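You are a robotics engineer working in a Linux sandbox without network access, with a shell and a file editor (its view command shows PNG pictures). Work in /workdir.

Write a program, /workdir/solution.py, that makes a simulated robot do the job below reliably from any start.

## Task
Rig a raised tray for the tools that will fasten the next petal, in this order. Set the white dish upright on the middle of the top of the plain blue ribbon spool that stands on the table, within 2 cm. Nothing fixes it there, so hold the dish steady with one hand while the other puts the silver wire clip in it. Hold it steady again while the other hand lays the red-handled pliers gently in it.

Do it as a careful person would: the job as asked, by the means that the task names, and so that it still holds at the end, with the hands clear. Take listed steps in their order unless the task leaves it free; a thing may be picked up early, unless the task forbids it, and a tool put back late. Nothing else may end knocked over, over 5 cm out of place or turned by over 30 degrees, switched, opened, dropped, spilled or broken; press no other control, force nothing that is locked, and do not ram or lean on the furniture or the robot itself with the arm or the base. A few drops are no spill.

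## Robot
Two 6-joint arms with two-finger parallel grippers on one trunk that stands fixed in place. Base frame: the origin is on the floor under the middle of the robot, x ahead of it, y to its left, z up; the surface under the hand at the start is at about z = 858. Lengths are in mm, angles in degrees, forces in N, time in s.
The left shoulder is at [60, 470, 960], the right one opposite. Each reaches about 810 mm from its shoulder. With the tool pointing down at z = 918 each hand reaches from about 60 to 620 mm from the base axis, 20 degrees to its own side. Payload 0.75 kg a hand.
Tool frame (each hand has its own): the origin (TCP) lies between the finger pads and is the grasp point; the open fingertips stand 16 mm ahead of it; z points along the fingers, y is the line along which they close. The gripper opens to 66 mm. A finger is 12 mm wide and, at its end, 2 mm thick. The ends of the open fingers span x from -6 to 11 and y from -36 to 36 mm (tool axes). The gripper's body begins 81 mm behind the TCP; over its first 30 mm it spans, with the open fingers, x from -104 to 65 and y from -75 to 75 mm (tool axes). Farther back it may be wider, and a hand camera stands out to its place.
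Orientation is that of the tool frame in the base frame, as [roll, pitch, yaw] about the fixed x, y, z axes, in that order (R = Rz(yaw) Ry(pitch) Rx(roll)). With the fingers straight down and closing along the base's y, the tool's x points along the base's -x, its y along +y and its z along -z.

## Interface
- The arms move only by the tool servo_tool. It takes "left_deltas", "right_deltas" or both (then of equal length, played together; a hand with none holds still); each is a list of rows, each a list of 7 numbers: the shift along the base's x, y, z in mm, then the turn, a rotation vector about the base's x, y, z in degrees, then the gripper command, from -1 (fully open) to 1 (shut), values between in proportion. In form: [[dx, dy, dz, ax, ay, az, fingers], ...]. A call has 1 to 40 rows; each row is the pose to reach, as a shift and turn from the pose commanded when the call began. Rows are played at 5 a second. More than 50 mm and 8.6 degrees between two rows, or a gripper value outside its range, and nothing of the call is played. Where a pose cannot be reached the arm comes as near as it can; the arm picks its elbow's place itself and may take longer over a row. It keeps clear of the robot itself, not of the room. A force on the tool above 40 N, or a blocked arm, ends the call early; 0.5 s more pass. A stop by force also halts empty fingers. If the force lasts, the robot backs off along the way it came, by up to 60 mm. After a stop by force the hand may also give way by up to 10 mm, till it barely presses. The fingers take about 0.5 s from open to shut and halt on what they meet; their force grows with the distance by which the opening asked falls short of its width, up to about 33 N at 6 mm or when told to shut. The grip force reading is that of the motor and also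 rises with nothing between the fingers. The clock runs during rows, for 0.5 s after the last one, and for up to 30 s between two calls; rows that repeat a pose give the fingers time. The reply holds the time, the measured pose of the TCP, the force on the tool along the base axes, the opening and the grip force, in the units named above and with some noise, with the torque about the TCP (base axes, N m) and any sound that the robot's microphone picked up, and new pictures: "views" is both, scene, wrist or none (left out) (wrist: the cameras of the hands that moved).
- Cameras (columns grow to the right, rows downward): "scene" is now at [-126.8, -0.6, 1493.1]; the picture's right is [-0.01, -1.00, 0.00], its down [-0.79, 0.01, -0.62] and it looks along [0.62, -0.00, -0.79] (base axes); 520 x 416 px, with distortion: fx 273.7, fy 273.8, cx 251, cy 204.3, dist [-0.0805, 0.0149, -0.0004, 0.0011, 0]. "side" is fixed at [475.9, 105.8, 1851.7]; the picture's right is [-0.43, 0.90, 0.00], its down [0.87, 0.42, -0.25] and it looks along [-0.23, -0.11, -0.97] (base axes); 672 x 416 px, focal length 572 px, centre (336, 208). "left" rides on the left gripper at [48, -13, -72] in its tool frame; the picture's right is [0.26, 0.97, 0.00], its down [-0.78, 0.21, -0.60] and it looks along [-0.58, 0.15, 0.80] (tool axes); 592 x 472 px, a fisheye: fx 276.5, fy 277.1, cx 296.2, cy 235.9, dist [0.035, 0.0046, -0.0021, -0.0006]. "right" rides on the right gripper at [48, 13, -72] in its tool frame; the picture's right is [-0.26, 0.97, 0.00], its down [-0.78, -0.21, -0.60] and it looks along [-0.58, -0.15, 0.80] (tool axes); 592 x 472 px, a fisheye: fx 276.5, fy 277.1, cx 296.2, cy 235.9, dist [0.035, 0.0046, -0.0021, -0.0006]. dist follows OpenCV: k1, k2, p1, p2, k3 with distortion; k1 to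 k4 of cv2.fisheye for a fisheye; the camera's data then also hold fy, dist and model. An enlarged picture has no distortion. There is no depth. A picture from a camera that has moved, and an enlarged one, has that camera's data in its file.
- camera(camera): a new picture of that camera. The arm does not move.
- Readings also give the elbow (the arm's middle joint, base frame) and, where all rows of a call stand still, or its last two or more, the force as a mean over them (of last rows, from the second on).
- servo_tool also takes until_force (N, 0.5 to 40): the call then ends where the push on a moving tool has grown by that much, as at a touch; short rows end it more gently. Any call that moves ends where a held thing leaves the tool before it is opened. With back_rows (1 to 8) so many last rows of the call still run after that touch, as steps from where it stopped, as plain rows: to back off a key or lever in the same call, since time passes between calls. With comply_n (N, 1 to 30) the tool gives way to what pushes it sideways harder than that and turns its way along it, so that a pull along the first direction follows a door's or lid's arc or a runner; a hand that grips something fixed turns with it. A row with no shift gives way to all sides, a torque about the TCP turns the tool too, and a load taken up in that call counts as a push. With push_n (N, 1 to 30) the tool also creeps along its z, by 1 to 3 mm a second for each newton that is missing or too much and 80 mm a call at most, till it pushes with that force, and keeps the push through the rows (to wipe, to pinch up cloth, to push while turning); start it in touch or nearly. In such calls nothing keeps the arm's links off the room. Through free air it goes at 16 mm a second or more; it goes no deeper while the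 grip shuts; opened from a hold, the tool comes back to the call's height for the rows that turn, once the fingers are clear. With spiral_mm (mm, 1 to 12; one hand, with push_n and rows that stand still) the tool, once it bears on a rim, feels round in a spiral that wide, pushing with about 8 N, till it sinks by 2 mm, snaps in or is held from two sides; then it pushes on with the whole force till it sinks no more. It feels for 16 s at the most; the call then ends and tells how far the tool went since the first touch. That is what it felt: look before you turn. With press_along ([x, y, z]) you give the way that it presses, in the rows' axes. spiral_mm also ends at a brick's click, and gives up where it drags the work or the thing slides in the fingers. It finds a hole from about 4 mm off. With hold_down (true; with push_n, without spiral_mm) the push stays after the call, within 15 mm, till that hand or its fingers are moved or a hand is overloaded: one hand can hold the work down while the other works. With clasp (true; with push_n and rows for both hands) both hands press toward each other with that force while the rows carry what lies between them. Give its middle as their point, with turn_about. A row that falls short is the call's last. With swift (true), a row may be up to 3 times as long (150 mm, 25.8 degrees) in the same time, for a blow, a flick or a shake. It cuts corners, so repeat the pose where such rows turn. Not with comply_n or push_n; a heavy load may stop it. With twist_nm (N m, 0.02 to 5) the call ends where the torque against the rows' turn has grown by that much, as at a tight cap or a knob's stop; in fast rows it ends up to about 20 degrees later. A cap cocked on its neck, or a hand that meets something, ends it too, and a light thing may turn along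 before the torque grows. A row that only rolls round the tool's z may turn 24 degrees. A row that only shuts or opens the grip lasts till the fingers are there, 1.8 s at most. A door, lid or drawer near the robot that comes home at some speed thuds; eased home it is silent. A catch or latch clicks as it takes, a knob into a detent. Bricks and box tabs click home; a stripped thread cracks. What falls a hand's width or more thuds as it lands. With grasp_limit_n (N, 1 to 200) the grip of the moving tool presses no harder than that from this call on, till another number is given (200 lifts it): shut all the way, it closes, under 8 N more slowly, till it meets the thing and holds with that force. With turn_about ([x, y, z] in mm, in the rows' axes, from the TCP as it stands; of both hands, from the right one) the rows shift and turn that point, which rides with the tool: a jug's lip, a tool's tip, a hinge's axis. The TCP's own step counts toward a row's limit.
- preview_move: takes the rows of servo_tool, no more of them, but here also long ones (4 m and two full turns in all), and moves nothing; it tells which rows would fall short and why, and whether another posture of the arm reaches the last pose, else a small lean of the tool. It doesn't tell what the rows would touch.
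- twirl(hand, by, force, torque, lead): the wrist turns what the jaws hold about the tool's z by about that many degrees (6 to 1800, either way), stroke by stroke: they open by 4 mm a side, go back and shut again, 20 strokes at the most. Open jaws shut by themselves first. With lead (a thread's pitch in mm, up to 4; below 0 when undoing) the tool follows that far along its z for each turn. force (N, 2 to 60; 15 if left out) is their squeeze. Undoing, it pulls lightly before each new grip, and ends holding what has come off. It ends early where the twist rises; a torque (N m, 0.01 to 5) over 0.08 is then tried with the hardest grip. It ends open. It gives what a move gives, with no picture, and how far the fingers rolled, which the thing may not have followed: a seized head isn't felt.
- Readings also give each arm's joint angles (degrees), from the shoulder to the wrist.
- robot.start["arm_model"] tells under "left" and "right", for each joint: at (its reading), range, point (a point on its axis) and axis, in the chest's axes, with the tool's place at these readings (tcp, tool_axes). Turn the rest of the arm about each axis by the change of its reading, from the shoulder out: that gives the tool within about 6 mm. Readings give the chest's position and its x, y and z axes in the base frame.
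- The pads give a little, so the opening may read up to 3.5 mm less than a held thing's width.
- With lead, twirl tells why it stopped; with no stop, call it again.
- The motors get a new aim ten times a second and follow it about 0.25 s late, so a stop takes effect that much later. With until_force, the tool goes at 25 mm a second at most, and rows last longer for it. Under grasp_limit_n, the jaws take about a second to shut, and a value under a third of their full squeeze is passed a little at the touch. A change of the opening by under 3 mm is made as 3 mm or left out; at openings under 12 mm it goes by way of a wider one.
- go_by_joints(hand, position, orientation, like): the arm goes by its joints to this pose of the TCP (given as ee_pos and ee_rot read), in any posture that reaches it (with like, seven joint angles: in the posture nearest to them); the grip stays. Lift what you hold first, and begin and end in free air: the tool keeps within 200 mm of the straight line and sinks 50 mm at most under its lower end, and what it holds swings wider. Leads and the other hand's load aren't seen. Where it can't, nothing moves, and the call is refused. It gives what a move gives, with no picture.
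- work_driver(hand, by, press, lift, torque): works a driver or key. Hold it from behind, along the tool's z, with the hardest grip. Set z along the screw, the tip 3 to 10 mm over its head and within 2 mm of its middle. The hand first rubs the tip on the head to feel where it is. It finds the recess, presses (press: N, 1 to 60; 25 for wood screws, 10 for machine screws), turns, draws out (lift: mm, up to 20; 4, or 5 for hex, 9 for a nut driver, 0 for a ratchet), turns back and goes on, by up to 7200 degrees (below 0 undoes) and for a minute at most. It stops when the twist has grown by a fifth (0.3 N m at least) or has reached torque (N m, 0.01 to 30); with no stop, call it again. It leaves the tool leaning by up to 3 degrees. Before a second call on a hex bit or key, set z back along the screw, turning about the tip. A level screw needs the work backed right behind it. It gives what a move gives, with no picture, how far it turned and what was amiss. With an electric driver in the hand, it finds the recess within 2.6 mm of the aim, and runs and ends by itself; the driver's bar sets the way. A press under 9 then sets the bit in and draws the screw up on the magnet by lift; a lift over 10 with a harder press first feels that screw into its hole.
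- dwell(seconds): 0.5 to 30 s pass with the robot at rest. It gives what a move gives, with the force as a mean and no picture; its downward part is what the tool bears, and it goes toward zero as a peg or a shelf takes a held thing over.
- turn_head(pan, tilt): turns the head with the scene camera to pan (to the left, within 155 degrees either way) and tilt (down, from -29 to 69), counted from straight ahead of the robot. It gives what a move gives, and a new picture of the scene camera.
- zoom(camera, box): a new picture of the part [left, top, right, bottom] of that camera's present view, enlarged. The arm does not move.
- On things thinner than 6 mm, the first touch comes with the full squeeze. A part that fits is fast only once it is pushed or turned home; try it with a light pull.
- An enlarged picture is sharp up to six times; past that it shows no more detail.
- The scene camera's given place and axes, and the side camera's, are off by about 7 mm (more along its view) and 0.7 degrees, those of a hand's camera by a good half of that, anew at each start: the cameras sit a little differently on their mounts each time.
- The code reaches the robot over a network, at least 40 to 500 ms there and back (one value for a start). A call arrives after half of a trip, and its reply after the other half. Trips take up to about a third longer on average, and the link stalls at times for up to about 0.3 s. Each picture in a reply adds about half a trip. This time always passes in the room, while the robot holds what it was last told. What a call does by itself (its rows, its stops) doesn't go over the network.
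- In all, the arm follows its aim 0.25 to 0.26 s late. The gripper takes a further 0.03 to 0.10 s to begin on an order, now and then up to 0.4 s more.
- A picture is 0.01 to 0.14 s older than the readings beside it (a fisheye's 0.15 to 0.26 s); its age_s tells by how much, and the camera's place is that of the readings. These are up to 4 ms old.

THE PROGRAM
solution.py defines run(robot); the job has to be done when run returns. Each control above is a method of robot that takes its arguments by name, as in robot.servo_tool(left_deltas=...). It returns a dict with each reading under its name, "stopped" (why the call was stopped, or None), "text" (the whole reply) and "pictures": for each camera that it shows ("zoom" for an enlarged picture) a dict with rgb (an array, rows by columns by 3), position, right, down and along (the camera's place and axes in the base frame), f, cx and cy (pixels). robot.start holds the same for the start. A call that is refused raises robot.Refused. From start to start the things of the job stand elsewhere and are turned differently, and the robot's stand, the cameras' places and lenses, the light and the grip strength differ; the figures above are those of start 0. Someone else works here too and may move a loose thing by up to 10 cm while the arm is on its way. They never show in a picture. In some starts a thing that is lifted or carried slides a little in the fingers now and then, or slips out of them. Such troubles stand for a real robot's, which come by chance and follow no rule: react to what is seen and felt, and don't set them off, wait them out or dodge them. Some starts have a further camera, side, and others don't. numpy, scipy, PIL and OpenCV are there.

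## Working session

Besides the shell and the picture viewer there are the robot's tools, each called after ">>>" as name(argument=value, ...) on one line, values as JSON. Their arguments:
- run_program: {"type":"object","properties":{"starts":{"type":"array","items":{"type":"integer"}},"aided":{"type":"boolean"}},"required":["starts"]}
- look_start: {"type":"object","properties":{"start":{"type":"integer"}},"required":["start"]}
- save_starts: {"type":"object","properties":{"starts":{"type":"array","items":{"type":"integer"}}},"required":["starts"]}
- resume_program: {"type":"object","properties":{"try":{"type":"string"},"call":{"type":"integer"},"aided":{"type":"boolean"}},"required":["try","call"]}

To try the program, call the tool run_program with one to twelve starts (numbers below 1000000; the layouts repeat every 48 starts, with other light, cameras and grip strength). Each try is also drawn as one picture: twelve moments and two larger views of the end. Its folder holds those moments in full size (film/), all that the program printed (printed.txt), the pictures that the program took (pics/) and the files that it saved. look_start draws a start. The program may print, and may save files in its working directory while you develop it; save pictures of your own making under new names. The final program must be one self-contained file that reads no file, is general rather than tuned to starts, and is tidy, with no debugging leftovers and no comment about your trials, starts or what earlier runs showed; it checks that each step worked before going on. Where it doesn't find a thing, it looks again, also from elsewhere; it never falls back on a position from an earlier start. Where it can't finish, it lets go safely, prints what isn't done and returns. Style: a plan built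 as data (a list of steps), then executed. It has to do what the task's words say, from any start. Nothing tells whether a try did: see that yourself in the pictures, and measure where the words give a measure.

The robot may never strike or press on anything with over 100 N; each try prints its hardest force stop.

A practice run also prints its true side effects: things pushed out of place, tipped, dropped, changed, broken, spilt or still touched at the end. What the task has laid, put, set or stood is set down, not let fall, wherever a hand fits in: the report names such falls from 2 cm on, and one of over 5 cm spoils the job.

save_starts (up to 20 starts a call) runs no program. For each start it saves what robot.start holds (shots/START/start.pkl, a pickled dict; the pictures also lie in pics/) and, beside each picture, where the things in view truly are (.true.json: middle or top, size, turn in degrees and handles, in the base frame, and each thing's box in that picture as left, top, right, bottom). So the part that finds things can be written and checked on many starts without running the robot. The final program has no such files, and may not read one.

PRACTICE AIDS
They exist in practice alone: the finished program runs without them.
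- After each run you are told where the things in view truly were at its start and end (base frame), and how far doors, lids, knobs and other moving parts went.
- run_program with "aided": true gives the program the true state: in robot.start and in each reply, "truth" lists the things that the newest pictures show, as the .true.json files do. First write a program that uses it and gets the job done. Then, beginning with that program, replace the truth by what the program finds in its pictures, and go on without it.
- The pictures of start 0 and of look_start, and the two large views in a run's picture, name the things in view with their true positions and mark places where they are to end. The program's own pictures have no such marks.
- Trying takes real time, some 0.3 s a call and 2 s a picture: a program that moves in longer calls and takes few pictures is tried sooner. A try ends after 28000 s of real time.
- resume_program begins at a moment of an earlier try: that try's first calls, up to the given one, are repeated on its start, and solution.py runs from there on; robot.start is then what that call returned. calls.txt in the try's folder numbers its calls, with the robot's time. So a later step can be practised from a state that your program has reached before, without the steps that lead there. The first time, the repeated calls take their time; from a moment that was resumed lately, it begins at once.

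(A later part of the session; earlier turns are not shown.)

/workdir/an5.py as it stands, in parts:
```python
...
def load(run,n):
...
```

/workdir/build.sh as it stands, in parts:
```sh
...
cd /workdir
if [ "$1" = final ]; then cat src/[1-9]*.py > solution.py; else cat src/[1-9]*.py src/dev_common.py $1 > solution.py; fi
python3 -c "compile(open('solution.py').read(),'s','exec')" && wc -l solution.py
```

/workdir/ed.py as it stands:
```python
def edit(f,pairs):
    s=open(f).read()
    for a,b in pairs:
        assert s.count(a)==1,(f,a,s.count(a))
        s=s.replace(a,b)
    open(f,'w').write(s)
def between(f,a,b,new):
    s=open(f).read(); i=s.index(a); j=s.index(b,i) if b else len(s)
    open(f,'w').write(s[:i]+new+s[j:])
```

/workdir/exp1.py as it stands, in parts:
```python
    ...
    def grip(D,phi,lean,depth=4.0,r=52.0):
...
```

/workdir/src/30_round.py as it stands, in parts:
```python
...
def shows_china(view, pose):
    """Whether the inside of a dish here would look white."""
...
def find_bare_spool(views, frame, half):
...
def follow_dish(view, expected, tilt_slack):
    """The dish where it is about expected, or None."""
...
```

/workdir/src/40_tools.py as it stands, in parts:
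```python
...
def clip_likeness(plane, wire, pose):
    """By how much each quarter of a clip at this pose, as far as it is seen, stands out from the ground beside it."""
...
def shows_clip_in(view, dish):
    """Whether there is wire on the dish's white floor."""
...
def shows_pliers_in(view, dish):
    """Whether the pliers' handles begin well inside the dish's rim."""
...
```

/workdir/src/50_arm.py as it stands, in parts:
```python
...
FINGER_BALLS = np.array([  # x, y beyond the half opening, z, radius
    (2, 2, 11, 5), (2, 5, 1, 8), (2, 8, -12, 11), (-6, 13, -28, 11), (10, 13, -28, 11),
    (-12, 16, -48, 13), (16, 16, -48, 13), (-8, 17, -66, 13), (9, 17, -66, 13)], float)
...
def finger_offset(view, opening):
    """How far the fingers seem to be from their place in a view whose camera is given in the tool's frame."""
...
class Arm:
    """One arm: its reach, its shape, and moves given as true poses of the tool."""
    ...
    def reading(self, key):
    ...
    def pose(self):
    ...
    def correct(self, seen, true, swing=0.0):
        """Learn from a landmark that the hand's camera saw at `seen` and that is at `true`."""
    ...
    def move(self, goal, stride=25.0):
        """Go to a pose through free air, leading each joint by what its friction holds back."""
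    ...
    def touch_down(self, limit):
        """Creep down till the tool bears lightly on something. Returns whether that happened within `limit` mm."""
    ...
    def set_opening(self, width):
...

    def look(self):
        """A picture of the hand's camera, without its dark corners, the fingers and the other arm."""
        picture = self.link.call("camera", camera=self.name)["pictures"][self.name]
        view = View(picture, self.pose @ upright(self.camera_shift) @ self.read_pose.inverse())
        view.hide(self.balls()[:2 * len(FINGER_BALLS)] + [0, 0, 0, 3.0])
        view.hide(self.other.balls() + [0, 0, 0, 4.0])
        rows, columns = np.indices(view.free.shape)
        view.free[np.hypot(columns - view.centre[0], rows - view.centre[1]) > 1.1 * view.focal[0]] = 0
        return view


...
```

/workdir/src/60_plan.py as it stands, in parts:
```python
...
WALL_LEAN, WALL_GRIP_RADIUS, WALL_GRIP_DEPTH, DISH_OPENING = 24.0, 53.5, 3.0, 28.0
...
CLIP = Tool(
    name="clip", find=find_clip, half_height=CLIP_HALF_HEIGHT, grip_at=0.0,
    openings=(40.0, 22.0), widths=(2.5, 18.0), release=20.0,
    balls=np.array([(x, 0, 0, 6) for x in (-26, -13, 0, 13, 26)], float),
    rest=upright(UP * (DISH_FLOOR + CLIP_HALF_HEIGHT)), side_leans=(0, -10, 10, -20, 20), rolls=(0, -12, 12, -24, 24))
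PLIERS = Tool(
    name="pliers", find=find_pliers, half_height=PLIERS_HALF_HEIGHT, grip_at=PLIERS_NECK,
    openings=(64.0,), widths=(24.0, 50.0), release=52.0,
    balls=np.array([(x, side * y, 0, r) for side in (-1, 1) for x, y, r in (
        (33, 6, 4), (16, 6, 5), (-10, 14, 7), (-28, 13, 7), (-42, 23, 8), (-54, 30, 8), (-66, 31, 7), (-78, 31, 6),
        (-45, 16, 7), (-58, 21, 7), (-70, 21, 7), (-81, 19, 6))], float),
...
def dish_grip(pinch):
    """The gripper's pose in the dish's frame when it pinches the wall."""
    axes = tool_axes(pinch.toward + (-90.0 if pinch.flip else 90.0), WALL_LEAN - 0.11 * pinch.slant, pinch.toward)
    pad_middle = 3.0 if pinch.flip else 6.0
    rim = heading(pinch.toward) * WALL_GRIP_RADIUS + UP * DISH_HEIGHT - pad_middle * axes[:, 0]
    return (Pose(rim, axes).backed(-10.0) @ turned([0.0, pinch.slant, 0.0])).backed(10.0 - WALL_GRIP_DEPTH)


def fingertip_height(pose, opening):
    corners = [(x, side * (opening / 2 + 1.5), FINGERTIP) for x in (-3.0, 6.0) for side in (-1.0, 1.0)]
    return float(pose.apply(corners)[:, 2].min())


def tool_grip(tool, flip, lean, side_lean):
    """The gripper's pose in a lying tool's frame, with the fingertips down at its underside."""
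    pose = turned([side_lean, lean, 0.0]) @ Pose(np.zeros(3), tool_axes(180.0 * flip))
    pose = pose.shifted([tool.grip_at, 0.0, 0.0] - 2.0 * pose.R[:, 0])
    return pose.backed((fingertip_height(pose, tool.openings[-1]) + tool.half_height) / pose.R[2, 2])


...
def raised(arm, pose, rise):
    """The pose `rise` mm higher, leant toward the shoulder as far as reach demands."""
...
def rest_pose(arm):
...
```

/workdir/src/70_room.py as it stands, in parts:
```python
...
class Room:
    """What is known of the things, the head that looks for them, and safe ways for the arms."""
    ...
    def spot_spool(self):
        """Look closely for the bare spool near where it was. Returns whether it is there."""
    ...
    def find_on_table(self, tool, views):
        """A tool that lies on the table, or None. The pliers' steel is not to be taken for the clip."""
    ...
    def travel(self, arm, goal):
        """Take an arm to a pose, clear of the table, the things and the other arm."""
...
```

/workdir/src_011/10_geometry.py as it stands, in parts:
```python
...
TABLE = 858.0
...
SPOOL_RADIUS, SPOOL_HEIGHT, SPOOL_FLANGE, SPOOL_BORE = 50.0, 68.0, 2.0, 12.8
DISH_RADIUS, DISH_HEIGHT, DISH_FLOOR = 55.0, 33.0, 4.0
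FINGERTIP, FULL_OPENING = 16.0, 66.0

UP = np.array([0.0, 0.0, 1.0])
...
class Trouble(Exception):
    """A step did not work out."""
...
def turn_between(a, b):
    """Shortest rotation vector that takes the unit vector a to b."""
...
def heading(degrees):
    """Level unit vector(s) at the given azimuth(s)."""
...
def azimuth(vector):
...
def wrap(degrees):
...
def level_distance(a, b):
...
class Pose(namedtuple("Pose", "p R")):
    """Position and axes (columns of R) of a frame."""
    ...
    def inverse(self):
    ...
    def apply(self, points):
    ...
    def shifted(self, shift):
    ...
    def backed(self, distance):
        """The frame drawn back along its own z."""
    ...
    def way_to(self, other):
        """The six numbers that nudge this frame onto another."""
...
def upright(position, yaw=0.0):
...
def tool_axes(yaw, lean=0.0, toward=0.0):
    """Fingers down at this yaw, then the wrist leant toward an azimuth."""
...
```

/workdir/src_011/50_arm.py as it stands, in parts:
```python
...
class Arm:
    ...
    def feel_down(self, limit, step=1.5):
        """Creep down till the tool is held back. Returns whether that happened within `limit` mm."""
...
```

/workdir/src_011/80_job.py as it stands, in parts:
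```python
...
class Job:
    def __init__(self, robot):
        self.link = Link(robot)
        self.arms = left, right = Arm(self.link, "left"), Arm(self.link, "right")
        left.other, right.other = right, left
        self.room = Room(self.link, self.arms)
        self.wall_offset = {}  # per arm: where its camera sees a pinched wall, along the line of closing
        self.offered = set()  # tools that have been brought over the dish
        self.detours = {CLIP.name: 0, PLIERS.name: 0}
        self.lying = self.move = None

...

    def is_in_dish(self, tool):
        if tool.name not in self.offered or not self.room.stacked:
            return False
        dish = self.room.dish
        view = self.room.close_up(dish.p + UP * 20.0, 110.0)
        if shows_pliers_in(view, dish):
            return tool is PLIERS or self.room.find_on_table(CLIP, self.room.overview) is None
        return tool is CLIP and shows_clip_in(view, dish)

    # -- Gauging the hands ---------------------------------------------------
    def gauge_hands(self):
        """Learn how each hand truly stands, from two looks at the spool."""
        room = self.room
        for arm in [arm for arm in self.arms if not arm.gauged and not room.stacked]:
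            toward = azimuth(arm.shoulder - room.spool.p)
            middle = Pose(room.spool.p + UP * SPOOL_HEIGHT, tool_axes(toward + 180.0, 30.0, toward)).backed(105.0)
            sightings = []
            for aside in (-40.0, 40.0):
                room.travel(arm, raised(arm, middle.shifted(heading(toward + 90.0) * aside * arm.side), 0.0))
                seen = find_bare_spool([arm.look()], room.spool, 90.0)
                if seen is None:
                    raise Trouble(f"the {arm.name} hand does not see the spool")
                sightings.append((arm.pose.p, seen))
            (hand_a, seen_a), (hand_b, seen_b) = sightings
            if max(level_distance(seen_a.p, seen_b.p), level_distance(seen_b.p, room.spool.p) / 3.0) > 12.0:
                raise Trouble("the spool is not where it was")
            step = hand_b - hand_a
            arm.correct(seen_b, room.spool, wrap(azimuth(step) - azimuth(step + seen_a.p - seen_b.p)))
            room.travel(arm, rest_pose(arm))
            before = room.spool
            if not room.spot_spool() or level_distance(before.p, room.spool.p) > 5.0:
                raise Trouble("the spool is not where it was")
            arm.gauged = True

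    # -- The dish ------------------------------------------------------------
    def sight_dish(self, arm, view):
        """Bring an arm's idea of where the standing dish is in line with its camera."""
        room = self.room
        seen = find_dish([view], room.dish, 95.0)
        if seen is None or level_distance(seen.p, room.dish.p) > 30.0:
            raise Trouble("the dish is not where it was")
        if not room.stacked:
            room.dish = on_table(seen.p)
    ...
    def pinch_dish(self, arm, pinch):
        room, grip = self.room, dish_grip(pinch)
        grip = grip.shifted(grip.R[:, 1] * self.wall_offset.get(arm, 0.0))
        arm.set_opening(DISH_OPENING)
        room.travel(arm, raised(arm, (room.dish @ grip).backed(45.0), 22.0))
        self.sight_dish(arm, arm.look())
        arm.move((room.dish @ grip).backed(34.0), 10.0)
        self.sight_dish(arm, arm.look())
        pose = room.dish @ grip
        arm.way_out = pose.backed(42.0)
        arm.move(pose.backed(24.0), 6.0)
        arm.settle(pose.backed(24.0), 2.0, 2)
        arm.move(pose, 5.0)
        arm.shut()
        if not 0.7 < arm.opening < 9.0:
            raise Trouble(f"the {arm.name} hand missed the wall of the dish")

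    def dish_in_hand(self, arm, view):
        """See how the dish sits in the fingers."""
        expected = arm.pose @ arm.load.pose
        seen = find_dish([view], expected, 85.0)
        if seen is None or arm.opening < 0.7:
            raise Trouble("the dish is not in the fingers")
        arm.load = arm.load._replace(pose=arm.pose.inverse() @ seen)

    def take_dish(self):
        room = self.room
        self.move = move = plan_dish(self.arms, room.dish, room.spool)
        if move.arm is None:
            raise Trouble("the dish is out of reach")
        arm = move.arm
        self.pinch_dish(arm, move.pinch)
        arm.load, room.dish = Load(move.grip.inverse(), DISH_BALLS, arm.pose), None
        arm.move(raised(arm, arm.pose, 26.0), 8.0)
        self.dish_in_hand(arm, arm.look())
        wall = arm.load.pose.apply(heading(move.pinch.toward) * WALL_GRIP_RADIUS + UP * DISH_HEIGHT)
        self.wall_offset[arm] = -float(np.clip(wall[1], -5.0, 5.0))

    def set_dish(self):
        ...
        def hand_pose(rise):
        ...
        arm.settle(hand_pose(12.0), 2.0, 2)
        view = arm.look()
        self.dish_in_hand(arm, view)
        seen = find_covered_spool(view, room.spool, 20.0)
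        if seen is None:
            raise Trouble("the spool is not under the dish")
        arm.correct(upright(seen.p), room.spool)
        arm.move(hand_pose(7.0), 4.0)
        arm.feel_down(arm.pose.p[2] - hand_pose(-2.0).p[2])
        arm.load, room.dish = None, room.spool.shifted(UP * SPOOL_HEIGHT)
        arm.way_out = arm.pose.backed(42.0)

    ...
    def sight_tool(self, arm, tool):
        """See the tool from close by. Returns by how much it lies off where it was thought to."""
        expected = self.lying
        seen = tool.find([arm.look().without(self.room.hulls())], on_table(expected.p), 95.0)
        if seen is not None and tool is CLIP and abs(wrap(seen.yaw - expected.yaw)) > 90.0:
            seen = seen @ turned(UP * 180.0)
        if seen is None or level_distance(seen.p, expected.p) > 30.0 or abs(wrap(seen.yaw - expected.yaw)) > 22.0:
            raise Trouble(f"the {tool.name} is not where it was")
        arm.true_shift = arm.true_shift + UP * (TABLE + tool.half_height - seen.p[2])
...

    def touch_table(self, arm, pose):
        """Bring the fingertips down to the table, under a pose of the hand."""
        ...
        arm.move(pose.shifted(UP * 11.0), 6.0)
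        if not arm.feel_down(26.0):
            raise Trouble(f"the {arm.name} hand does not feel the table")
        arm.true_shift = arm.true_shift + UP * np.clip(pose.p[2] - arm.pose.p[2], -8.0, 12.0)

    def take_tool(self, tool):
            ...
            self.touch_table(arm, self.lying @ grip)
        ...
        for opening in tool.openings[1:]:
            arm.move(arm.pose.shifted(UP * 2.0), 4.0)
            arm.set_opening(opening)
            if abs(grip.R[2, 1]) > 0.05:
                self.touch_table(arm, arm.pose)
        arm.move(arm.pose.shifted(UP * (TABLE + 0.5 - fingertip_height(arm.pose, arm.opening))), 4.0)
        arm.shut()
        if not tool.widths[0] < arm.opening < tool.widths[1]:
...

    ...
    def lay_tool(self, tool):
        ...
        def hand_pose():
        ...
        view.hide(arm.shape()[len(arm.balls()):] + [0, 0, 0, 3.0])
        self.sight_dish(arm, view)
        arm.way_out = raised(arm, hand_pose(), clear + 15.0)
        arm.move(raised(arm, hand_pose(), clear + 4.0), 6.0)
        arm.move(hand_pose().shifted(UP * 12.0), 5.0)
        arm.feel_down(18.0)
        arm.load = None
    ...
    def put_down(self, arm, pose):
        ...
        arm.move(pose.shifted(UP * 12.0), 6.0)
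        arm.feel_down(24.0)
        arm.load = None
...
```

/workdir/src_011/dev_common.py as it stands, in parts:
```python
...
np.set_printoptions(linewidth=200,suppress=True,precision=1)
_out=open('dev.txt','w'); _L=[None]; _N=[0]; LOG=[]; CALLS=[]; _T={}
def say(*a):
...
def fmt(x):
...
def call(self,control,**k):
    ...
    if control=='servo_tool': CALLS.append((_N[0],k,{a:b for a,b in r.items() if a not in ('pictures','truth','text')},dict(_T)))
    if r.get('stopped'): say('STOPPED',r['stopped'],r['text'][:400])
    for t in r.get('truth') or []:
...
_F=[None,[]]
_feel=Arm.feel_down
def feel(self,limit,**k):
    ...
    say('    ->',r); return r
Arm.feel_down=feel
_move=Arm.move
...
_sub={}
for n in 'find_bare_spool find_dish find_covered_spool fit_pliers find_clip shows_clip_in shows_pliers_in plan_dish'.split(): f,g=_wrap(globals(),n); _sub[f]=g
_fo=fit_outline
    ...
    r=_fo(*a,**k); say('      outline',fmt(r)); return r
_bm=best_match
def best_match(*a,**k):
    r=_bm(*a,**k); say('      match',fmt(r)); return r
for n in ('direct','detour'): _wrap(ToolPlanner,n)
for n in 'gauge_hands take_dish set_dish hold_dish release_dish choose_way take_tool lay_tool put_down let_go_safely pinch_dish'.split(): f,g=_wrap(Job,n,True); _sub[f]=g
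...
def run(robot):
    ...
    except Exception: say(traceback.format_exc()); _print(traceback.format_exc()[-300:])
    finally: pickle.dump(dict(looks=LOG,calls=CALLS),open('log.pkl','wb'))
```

```bash
cd /workdir && python3 - <<'EOF'
from ed import *
edit('src/50_arm.py',[
('''    def look(self):''','''    def gauge_camera(self, views):
        """Learn where the camera truly sits from views past the open fingers; returns the change, in the tool's frame."""
        blend = copy(views[-1])
        blend.rgb, blend.pose = np.mean([view.rgb for view in views], 0), self.pose.inverse() @ blend.pose
        change = -finger_offset(blend, self.opening)
        self.camera_shift = self.camera_shift + change
        return change

    def look(self):'''),
('(2, 2, 11, 5), (2, 5, 1, 8), (2, 8, -12, 11)','(4, 2, 11, 6), (3, 5, 1, 9), (2, 8, -12, 12)'),
])
edit('src/60_plan.py',[
('''    pad_middle = 3.0 if pinch.flip else 6.0
''',''),
('- pad_middle * axes[:, 0]','- PAD_MIDDLE * axes[:, 0]'),
('for x in (-3.0, 6.0) for side','for x in (-0.5, 9.5) for side'),
('- 2.0 * pose.R[:, 0])','- PAD_MIDDLE * pose.R[:, 0])'),
])
edit('src/10_geometry.py',[('FINGERTIP, FULL_OPENING = 16.0, 66.0','FINGERTIP, PAD_MIDDLE, FULL_OPENING = 16.0, 2.5, 66.0')])
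f='src/80_job.py'
between(f,'    def is_in_dish','    # -- The dish ---','''    def is_in_dish(self, tool):
        room = self.room
        if tool.name not in self.offered or not room.stacked:
            return False
        view = room.close_up(room.dish.p + UP * 20.0, 110.0)
        if shows_pliers_in(view, room.dish):
            return tool is PLIERS or room.find_on_table(CLIP, room.overview) is None
        return tool is CLIP and shows_clip_in(view, room.dish)

    # -- Gauging the hands ---------------------------------------------------
    def gauge_hands(self):
        """Learn how each hand and its camera truly stand, from two looks at the spool."""
        room = self.room
        for arm in [arm for arm in self.arms if not arm.gauged and not room.stacked]:
            toward = azimuth(arm.shoulder - room.spool.p)
            middle = Pose(room.spool.p + UP * SPOOL_HEIGHT, tool_axes(toward + 180.0, 30.0, toward)).backed(105.0)
            arm.set_opening(FULL_OPENING)
            hands, views = [], []
            for aside in (-40.0, 40.0):
                room.travel(arm, raised(arm, middle.shifted(heading(toward + 90.0) * aside * arm.side), 0.0))
                hands.append(arm.pose)
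                views.append(arm.look())
            change = arm.gauge_camera(views)
            for hand, view in zip(hands, views):
                view.pose = view.pose.shifted(hand.R @ change)
            first, last = (find_bare_spool([view], room.spool, 90.0) for view in views)
            if first is None or last is None:
                raise Trouble(f"the {arm.name} hand does not see the spool")
            if max(level_distance(first.p, last.p), level_distance(last.p, room.spool.p) / 4.0) > 12.0:
                raise Trouble("the spool is not where it was")
            step = hands[1].p - hands[0].p
            arm.correct(last, room.spool, wrap(azimuth(step) - azimuth(step + first.p - last.p)))
            room.travel(arm, rest_pose(arm))
            before = room.spool
            if not room.spot_spool() or level_distance(before.p, room.spool.p) > 5.0:
                raise Trouble("the spool is not where it was")
            arm.gauged = True

''')
between(f,'    def dish_in_hand','    def take_dish','''    def dish_in_hand(self, arm, view):
        """Check that the dish is still held, and see how it sits in the fingers."""
        expected = arm.pose @ arm.load.pose
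        seen = follow_dish(view, expected, 5.0)
        if arm.opening < 0.7 or not shows_china(view, seen or expected):
            raise Trouble("the dish is not in the fingers")
        arm.load = arm.load._replace(pose=arm.pose.inverse() @ (seen or expected))

''')
edit(f,[
('''        wall = arm.load.pose.apply(heading(move.pinch.toward) * WALL_GRIP_RADIUS + UP * DISH_HEIGHT)
        self.wall_offset[arm] = -float(np.clip(wall[1], -5.0, 5.0))
''',''),
('''        self.wall_offset = {}  # per arm: where its camera sees a pinched wall, along the line of closing
''',''),
('''        grip = grip.shifted(grip.R[:, 1] * self.wall_offset.get(arm, 0.0))
''',''),
('''        arm.feel_down(arm.pose.p[2] - hand_pose(-2.0).p[2])
''','''        if not arm.touch_down(22.0):
            raise Trouble("the spool does not take the dish")
'''),
('''        if not arm.feel_down(26.0):
            raise Trouble(f"the {arm.name} hand does not feel the table")
        arm.true_shift = arm.true_shift + UP * np.clip(pose.p[2] - arm.pose.p[2], -8.0, 12.0)
''','''        if not arm.touch_down(28.0):
            raise Trouble(f"the {arm.name} hand does not feel the table")
        arm.true_shift = arm.true_shift + UP * np.clip(pose.p[2] - arm.pose.p[2], -8.0, 14.0)
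'''),
('''        arm.move(arm.pose.shifted(UP * (TABLE + 0.5 - fingertip_height(arm.pose, arm.opening))), 4.0)
''',''),
('''            arm.move(arm.pose.shifted(UP * 2.0), 4.0)
            arm.set_opening(opening)
            if abs(grip.R[2, 1]) > 0.05:
                self.touch_table(arm, arm.pose)
''','''            arm.set_opening(opening)
            arm.touch_down(12.0)
'''),
('''        self.sight_dish(arm, view)
        arm.way_out = raised''','''        seen = follow_dish(view, room.dish, 2.0)
        if seen is not None:
            arm.correct(upright(seen.p), room.dish)
        arm.way_out = raised'''),
('arm.feel_down(18.0)','arm.touch_down(24.0)'),
('arm.feel_down(24.0)','arm.touch_down(30.0)'),
('''"""See the tool from close by. Returns by how much it lies off where it was thought to."""''','''"""See from close by where the tool lies."""'''),
])
edit('src/dev_common.py',[
('''_feel=Arm.feel_down''','''_feel=Arm.touch_down'''),('Arm.feel_down=feel','Arm.touch_down=feel'),
("'find_bare_spool find_dish","'finger_offset follow_dish find_bare_spool find_dish"),
('''_bm=best_match
def best_match(*a,**k):
    r=_bm(*a,**k); say('      match',fmt(r)); return r
''','''_bm=matches
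def matches(plane,image,cover,*a):
    r=_bm(plane,image,cover,*a); say('      match',*[fmt(x)+('/%.2f'%clip_likeness(plane,image,x[0]) if cover is wire_cover else '') for x in r[:3]]); return r
_cu=Room.close_up
def close_up(self,*a):
    v=_cu(self,*a); ZOOMS.append((_N[0],tuple(v.pose),np.packbits(v.free>0),dict(_T))); return v
Room.close_up=close_up
_st=Job.sight_tool
def sight_tool(self,arm,tool):
    _st(self,arm,tool); say('    sight',fmt(self.lying),'shift',arm.true_shift,'miss',(self.lying.inverse()@arm.pose).way_to(self.move.grip))
Job.sight_tool=sight_tool
_shut=Arm.shut
def shut(self):
    p=self.pose; _shut(self); say('    shut',self.name,self.opening,'moved',p.way_to(self.pose)[:3],'force',self.reading('ft_force'))
Arm.shut=shut
_dih=Job.dish_in_hand
def dih(self,arm,view):
    _dih(self,arm,view); p=self.move.pinch; fr=upright([0,0,0],p.toward); rel=fr.inverse()@self.move.grip@arm.load.pose@fr
    say('    inhand',[float(v) for v in p],'centre',rel.apply([0,0,33])-[0,0,33],'tilt',turn_between(UP,rel.R[:,2])[:2])
Job.dish_in_hand=dih
'''),
('CALLS=[];','CALLS=[]; ZOOMS=[];'),('calls=CALLS','calls=CALLS,zooms=ZOOMS'),
("r['text'][:400])","[r.get(k) for k in ('left_ft_force','right_ft_force')])"),
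])
EOF
./build.sh; (python3 t5.py $(seq 0 23) > p0.txt & python3 t5.py $(seq 24 47) > p1.txt; wait); cat p0.txt p1.txt | cut -c1-190
```

```text
1674 solution.py
 0 -2.3 r 276,0,  0    0 |  -2.5 l pk( 21, -0,f0) y  60 e 37 h204,0,  0 e 46 g 23, 19 |  -2.7 l pk(-42, -0,f0) y -72 e 64 h240,0, 35 e 78 g 32, 19 16s
 1 -2.6 r 264,0,  0  -12 |  -2.8 r pk(-28, -0,f1) y  72 e 27 h 36,0, 35 e 19 g 28, 21 |  -3.2 l pk(-42, -0,f0) y -72 e 35 h228,0, 35 e 35 g 30, 22 8s
 2 -1.9 r 288,0,  0    0 |  -2.5 l pk(-21, -0,f1) y-132 e 32 h252,1, 35 e 69 g 27, 17 |  -2.9 l pk(-35, -0,f1) y -24 e 52 h288,0,  0 e 93 g 22, 18 8s
 3 -4.0 r 240,0, 18  -24 |  -2.6 l pk( 21, -0,f0) y  84 e 87 h288,1, 35 e 41 g 27, 17 |  -5.6 l pk(-28, -0,f0) y-108 e 65 h288,1, 35 e 41 g 22, 15 8s
 4 -2.3 r 276,0,  0  -12 |  -6.3 r pk(-35,  9,f0) y  48 e 44 h 12,0, 35 e 43 g 31, 21
      detour -5.2 left to [300. -75.] -59 ->  -2.2 r pk(-28, -0,f1) y  24 e 46 h 12,0, 35 e 43 g 33, 15 |  -2.7 l pk(-42, -0,f0) y -96 e 59 h216,0, 35 e 72 g 32, 19 15s
 5 -2.2 r 276,0,  0    0 |  -2.6 l pk(-21, 10,f1) y -72 e 26 h240,0,  0 e 64 g 23, 24 |  -2.7 l pk(-42, -0,f0) y -96 e 46 h216,0, 35 e 70 g 32, 19 3s
 6 -1.9 r 288,0,  0    0 |  -2.1 r pk(-28, -0,f1) y 108 e 87 h 84,0, 35 e 53 g 31, 17 | NONE
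      detour -2.8 left to [296.4 170.7] -48 ->  -2.6 r pk(-35, -0,f1) y 120 e 55 h 84,0, 35 e 53 g 31, 14 8s
 7 -2.1 r 288,0,  0    0 |  -2.5 l pk( 21, -0,f0) y  48 e 33 h252,1, 35 e 69 g 27, 17 |  -2.7 l pk(-42, -0,f0) y -72 e 69 h240,0, 35 e101 g 32, 19 12s
 8 -2.2 r 276,0,  0  -12 |  -2.5 l pk( 21, -0,f0) y  48 e 36 h252,1, 35 e 77 g 27, 17 |  -2.7 l pk(-42, -0,f0) y -96 e 86 h216,0, 35 e 69 g 32, 19 8s
 9 -2.2 r 264,0,  0    0 |  -2.6 l pk(-21, -0,f1) y -72 e 30 h252,0,  0 e 76 g 23, 19 |  -2.7 l pk(-42, -0,f0) y -96 e 58 h216,0, 35 e 72 g 32, 19 5s
10 -2.2 r 288,0,  0    0 |  -2.5 l pk( 21, -0,f0) y  36 e 41 h240,1, 35 e 96 g 27, 17 |  -3.0 l pk(-28, -0,f1) y -36 e 23 h  0,1, 35 e 74 g 31, 15 7s
11 -2.1 r 300,0,  0    0 |  -2.5 l pk( 21, -0,f0) y  48 e 38 h252,1, 35 e 70 g 27, 17 |  -3.8 l pk(-21, -0,f1) y -24 e 40 h 12,1, 35 e 31 g 25, 15 11s
12 -2.4 r 276,0,  0    0 |  -2.3 r pk( 28, -0,f0) y-156 e 45 h 12,0, 35 e 27 g 33, 15 |  -4.1 l pk(-42, -0,f0) y -96 e 43 h216,0, 35 e 73 g 32, 19 7s
13 -2.2 r 276,0,  0    0 |  -2.0 r pk(-21, -0,f1) y 132 e 41 h108,0, 35 e 77 g 27, 17 |  -2.7 l pk(-42, -0,f0) y -72 e 45 h240,0, 35 e 92 g 32, 19 6s
14 -2.4 r 252,0,  0    0 |  -2.7 l pk( 21, -0,f0) y 108 e 25 h252,0,  0 e 69 g 23, 19 |  -3.2 l pk(-35, -0,f1) y -72 e 21 h336,1, 35 e 31 g 28, 19 4s
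15 -2.5 r 276,0,  0    0 |  -2.7 l pk( 21,-10,f0) y 156 e 26 h288,0,  0 e 47 g 23, 24 |  -3.6 l pk(-35, -0,f1) y -24 e 23 h288,0,  0 e 47 g 22, 18 4s
16 -3.0 r 264,0,  0  -12 |  -2.6 l pk( 21, -0,f0) y  60 e 63 h264,1, 35 e 60 g 27, 17 |  -2.7 l pk(-42, -0,f0) y-108 e 79 h204,0, 35 e 56 g 32, 19 7s
17 -1.9 r 288,0,  0    0 |  -2.5 l pk( 21, -0,f0) y 156 e 58 h  0,1, 35 e 75 g 27, 17 |  -2.7 l pk(-42, -0,f0) y -72 e 69 h240,0, 35 e 98 g 32, 19 4s
18 -2.4 r 276,0,  0    0 |  -2.8 r pk( 21, 10,f0) y-108 e 28 h108,0,  0 e 72 g 21, 18 |  -7.6 l pk(-28, -0,f0) y -36 e 24 h348,1, 35 e 29 g 24, 11
      detour -2.7 left to [283.9  91.5] -98 ->  -2.7 l pk(-42, -0,f0) y -96 e 37 h216,0, 35 e 72 g 32, 19 7s
19 -1.8 r 276,0,  0    0 |  -2.5 l pk( 21, -0,f0) y  60 e 38 h204,0,  0 e 48 g 23, 19 | NONE
      detour -2.7 left to [415.3 187.8] 178 ->  -2.7 l pk(-42, -0,f0) y -84 e 73 h228,0, 35 e 83 g 32, 19 15s
20 -2.2 r 276,0,  0    0 |  -2.6 l pk( 21, -0,f0) y 108 e 23 h252,0,  0 e 72 g 23, 19 |  -2.7 l pk(-42, -0,f0) y -96 e 45 h216,0, 35 e 71 g 32, 19 4s
21 -2.5 r 264,0,  0  -12 |  -3.5 l pk(-21,-10,f1) y-132 e 27 h216,0, 35 e 49 g 24, 15 |  -2.7 l pk(-42, -0,f0) y -96 e 43 h216,0, 35 e 49 g 32, 19 4s
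22 -2.4 r 264,0,  0  -12 |  -3.0 r pk(-35, -0,f0) y  60 e 27 h 24,0, 35 e 67 g 27, 21 |  -2.7 l pk(-42, -0,f0) y-108 e 86 h204,0, 35 e 57 g 32, 19 6s
23 -2.1 r 276,0,  0    0 |  -2.5 l pk( 21, -0,f0) y  48 e 31 h252,1, 35 e 71 g 27, 17 |  -2.9 l pk(-35, -0,f1) y -96 e 48 h216,0,  0 e 69 g 22, 18 7s
24 -2.1 r 288,0,  0    0 |  -2.6 l pk( 21,-10,f0) y 156 e 37 h288,0,  0 e 79 g 23, 24 |  -2.7 l pk(-42, -0,f0) y -72 e 73 h240,0, 35 e 98 g 32, 19 6s
25 -2.4 r 276,0,  0    0 |  -3.3 l pk(-21, -0,f0) y -48 e 43 h336,1, 35 e 45 g 28, 17 |  -2.7 l pk(-42, -0,f0) y -96 e 32 h216,0, 35 e 70 g 32, 19 3s
26 -2.0 r 288,0,  0    0 |  -2.6 r pk( 21, 10,f0) y -72 e 27 h 96,0, 18 e 61 g 25, 13 |  -2.7 l pk(-42, -0,f0) y -72 e 36 h240,0, 35 e 87 g 32, 19 6s
27 -2.1 r 276,0,  0    0 |  -2.5 l pk( 21, -0,f0) y 180 e 44 h324,0,  0 e 69 g 23, 19 |  -2.7 l pk(-42, -0,f0) y -72 e 66 h240,0, 35 e 98 g 32, 19 8s
28 -1.9 r 288,0,  0    0 |  -3.1 l pk(-21, -0,f0) y-132 e 30 h252,1, 35 e 77 g 28, 17 |  -2.7 l pk(-42, -0,f0) y -72 e 61 h240,0, 35 e 96 g 32, 19 6s
29 -2.7 r 252,0,  0    0 | -10.2 l pk( 27,-19,f1) y 144 e 29 h336,1, 35 e 20 g 31, 15
      detour -7.7 left to [345.  60.] 116 ->  -2.3 r pk(-28, -0,f1) y  84 e 34 h 72,0, 35 e 30 g 33, 15 | NONE
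      detour -3.5 left to [393.6 170.7] 123 ->  -3.4 r pk(-42, -0,f0) y  84 e 26 h132,1, 35 e 28 g 32, 19 14s
30 -2.3 r 276,0,  0    0 |  -3.4 r pk(-21,-10,f0) y  84 e 36 h 72,0, 35 e 37 g 25, 15 | -15.9 l pk(-42, -0,f1) y -36 e  9 h276,0,  0 e 73 g 27, 18
      detour -3.1 left to [451.1 118.5] -29 ->  -2.7 r pk(-35, -0,f1) y 108 e 32 h 72,0, 35 e 37 g 31, 14 9s
31 -1.9 r 240,0,  0    0 |  -2.3 r pk(-28, -0,f1) y  84 e 38 h 72,0, 35 e 30 g 33, 15 |  -3.8 l pk(-42, -0,f0) y -72 e 25 h228,0, 35 e 54 g 26, 22 5s
32 -2.8 r 264,0,  0  -12 |  -3.1 l pk( 21, -0,f0) y  60 e 68 h264,1, 35 e 62 g 27, 17 |  -2.7 l pk(-42, -0,f0) y -96 e 91 h216,0, 35 e 69 g 32, 19 4s
33 -2.3 r 276,0,  0    0 |  -2.6 l pk(-21, -0,f1) y -72 e 25 h252,0,  0 e 70 g 23, 19 |  -2.7 l pk(-42, -0,f0) y -84 e 74 h228,0, 35 e 91 g 32, 19 9s
34 -2.3 r 252,0,  0    0 |  -6.5 r pk( 28,-10,f1) y -96 e 27 h 72,0, 35 e 28 g 22, 15
      detour -4.6 right to [345. -75.] -125 ->  -2.3 r pk( 28, -0,f0) y -96 e 34 h 72,0, 35 e 28 g 33, 15 | -16.9 l pk(-35, -0,f0) y -24 e  8 h276,0,  0 e 27 g 13, 22
      detour -3.4 left to [409.7 202.2] -76 ->  -3.3 l pk(-42, -0,f0) y -84 e 25 h228,0, 35 e 51 g 31, 19 12s
35 -1.8 r 288,0,  0    0 |  -2.5 l pk( 21, -0,f0) y  36 e 34 h240,1, 35 e 95 g 27, 17 |  -2.7 l pk(-42, -0,f0) y -72 e 64 h240,0, 35 e 96 g 32, 19 8s
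36 -2.4 r 288,0,  0    0 |  -2.5 l pk( 21, -0,f0) y  36 e 78 h240,1, 35 e 95 g 27, 17 |  -2.7 l pk(-42, -0,f0) y -72 e 57 h240,0, 35 e 91 g 32, 19 7s
37 -2.1 r 276,0,  0    0 |  -2.0 r pk(-21, -0,f1) y 144 e 62 h120,0, 35 e 87 g 27, 17 |  -2.9 l pk(-35, -0,f1) y -36 e 28 h276,0,  0 e 75 g 22, 18 9s
38 -2.7 r 264,0,  0    0 |  -2.5 l pk( 21, -0,f0) y  48 e 39 h252,1, 35 e 71 g 27, 17 |  -3.3 l pk(-28, -0,f1) y-108 e 25 h288,1, 35 e 28 g 31, 15 10s
39 -2.7 r 276,0,  0    0 |  -2.1 r pk(-28, -0,f1) y  36 e 21 h 12,0, 35 e 52 g 31, 17 |  -2.7 l pk(-42, -0,f0) y -84 e 81 h228,0, 35 e 90 g 32, 19 7s
40 -2.0 r 252,0,  0    0 |  -6.1 r pk( 27, 19,f1) y -84 e 37 h 72,0, 35 e 45 g 29, 17
      detour -2.1 left to [345. 105.] -124 ->  -2.1 r pk(-21, -0,f1) y 108 e 40 h 84,0, 35 e 49 g 27, 17 | NONE
      detour -2.9 left to [361.1 163.5] -40 ->  -2.6 r pk(-35, -0,f1) y 108 e 33 h 72,0, 35 e 45 g 31, 14 12s
41 -2.6 r 252,0,  0    0 |  -4.0 l pk(-28,-10,f1) y -96 e 25 h288,1, 35 e 27 g 32, 17 | NONE
      detour -2.8 left to [393.6 215.7] 117 ->  -2.8 l pk(-42, -0,f0) y -84 e 35 h228,0, 35 e 38 g 32, 19 7s
42 -2.1 r 276,0,  0    0 |  -2.6 l pk( 21, -0,f0) y 108 e 25 h252,0,  0 e 70 g 23, 19 |  -3.3 l pk(-42, -0,f0) y -84 e 75 h228,0, 35 e 91 g 32, 19 6s
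43 -2.0 r 276,0,  0    0 |  -5.8 l pk(-27,-19,f0) y -84 e 24 h264,0, 35 e 51 g 31, 15 |  -3.9 l pk(-42, -0,f0) y -72 e 21 h252,0, 35 e 72 g 37, 15 4s
44 -2.1 r 276,0,  0    0 |  -2.6 l pk(-28, -0,f1) y -36 e 38 h348,1, 35 e 82 g 31, 17 | NONE
      detour -2.7 left to [386.4 219.3] -48 ->  -2.7 l pk(-42, -0,f0) y -72 e 41 h240,0, 35 e101 g 32, 19 9s
45 -2.2 r 276,0,  0    0 |  -2.1 r pk( 21, -0,f0) y -84 e 90 h 72,0, 35 e 39 g 27, 17 | NONE
      detour -2.9 left to [393.6 125.7] 67 ->  -2.6 r pk(-28, -0,f1) y 108 e 32 h 72,0, 35 e 39 g 31, 15 9s
46 -2.5 r 276,0,  0  -24 |  -4.1 l pk(-28, 10,f1) y -84 e 37 h288,1, 35 e 30 g 31, 15 |  -2.9 l pk(-42, -0,f0) y -84 e 26 h228,0, 35 e 29 g 32, 19 4s
47 -2.7 r 276,0,  0    0 |  -2.1 r pk( 21, -0,f0) y -60 e 30 h 96,0, 35 e 46 g 27, 17 |  -2.7 l pk(-42, -0,f0) y -72 e 69 h240,0, 35 e 83 g 32, 19 10s
```

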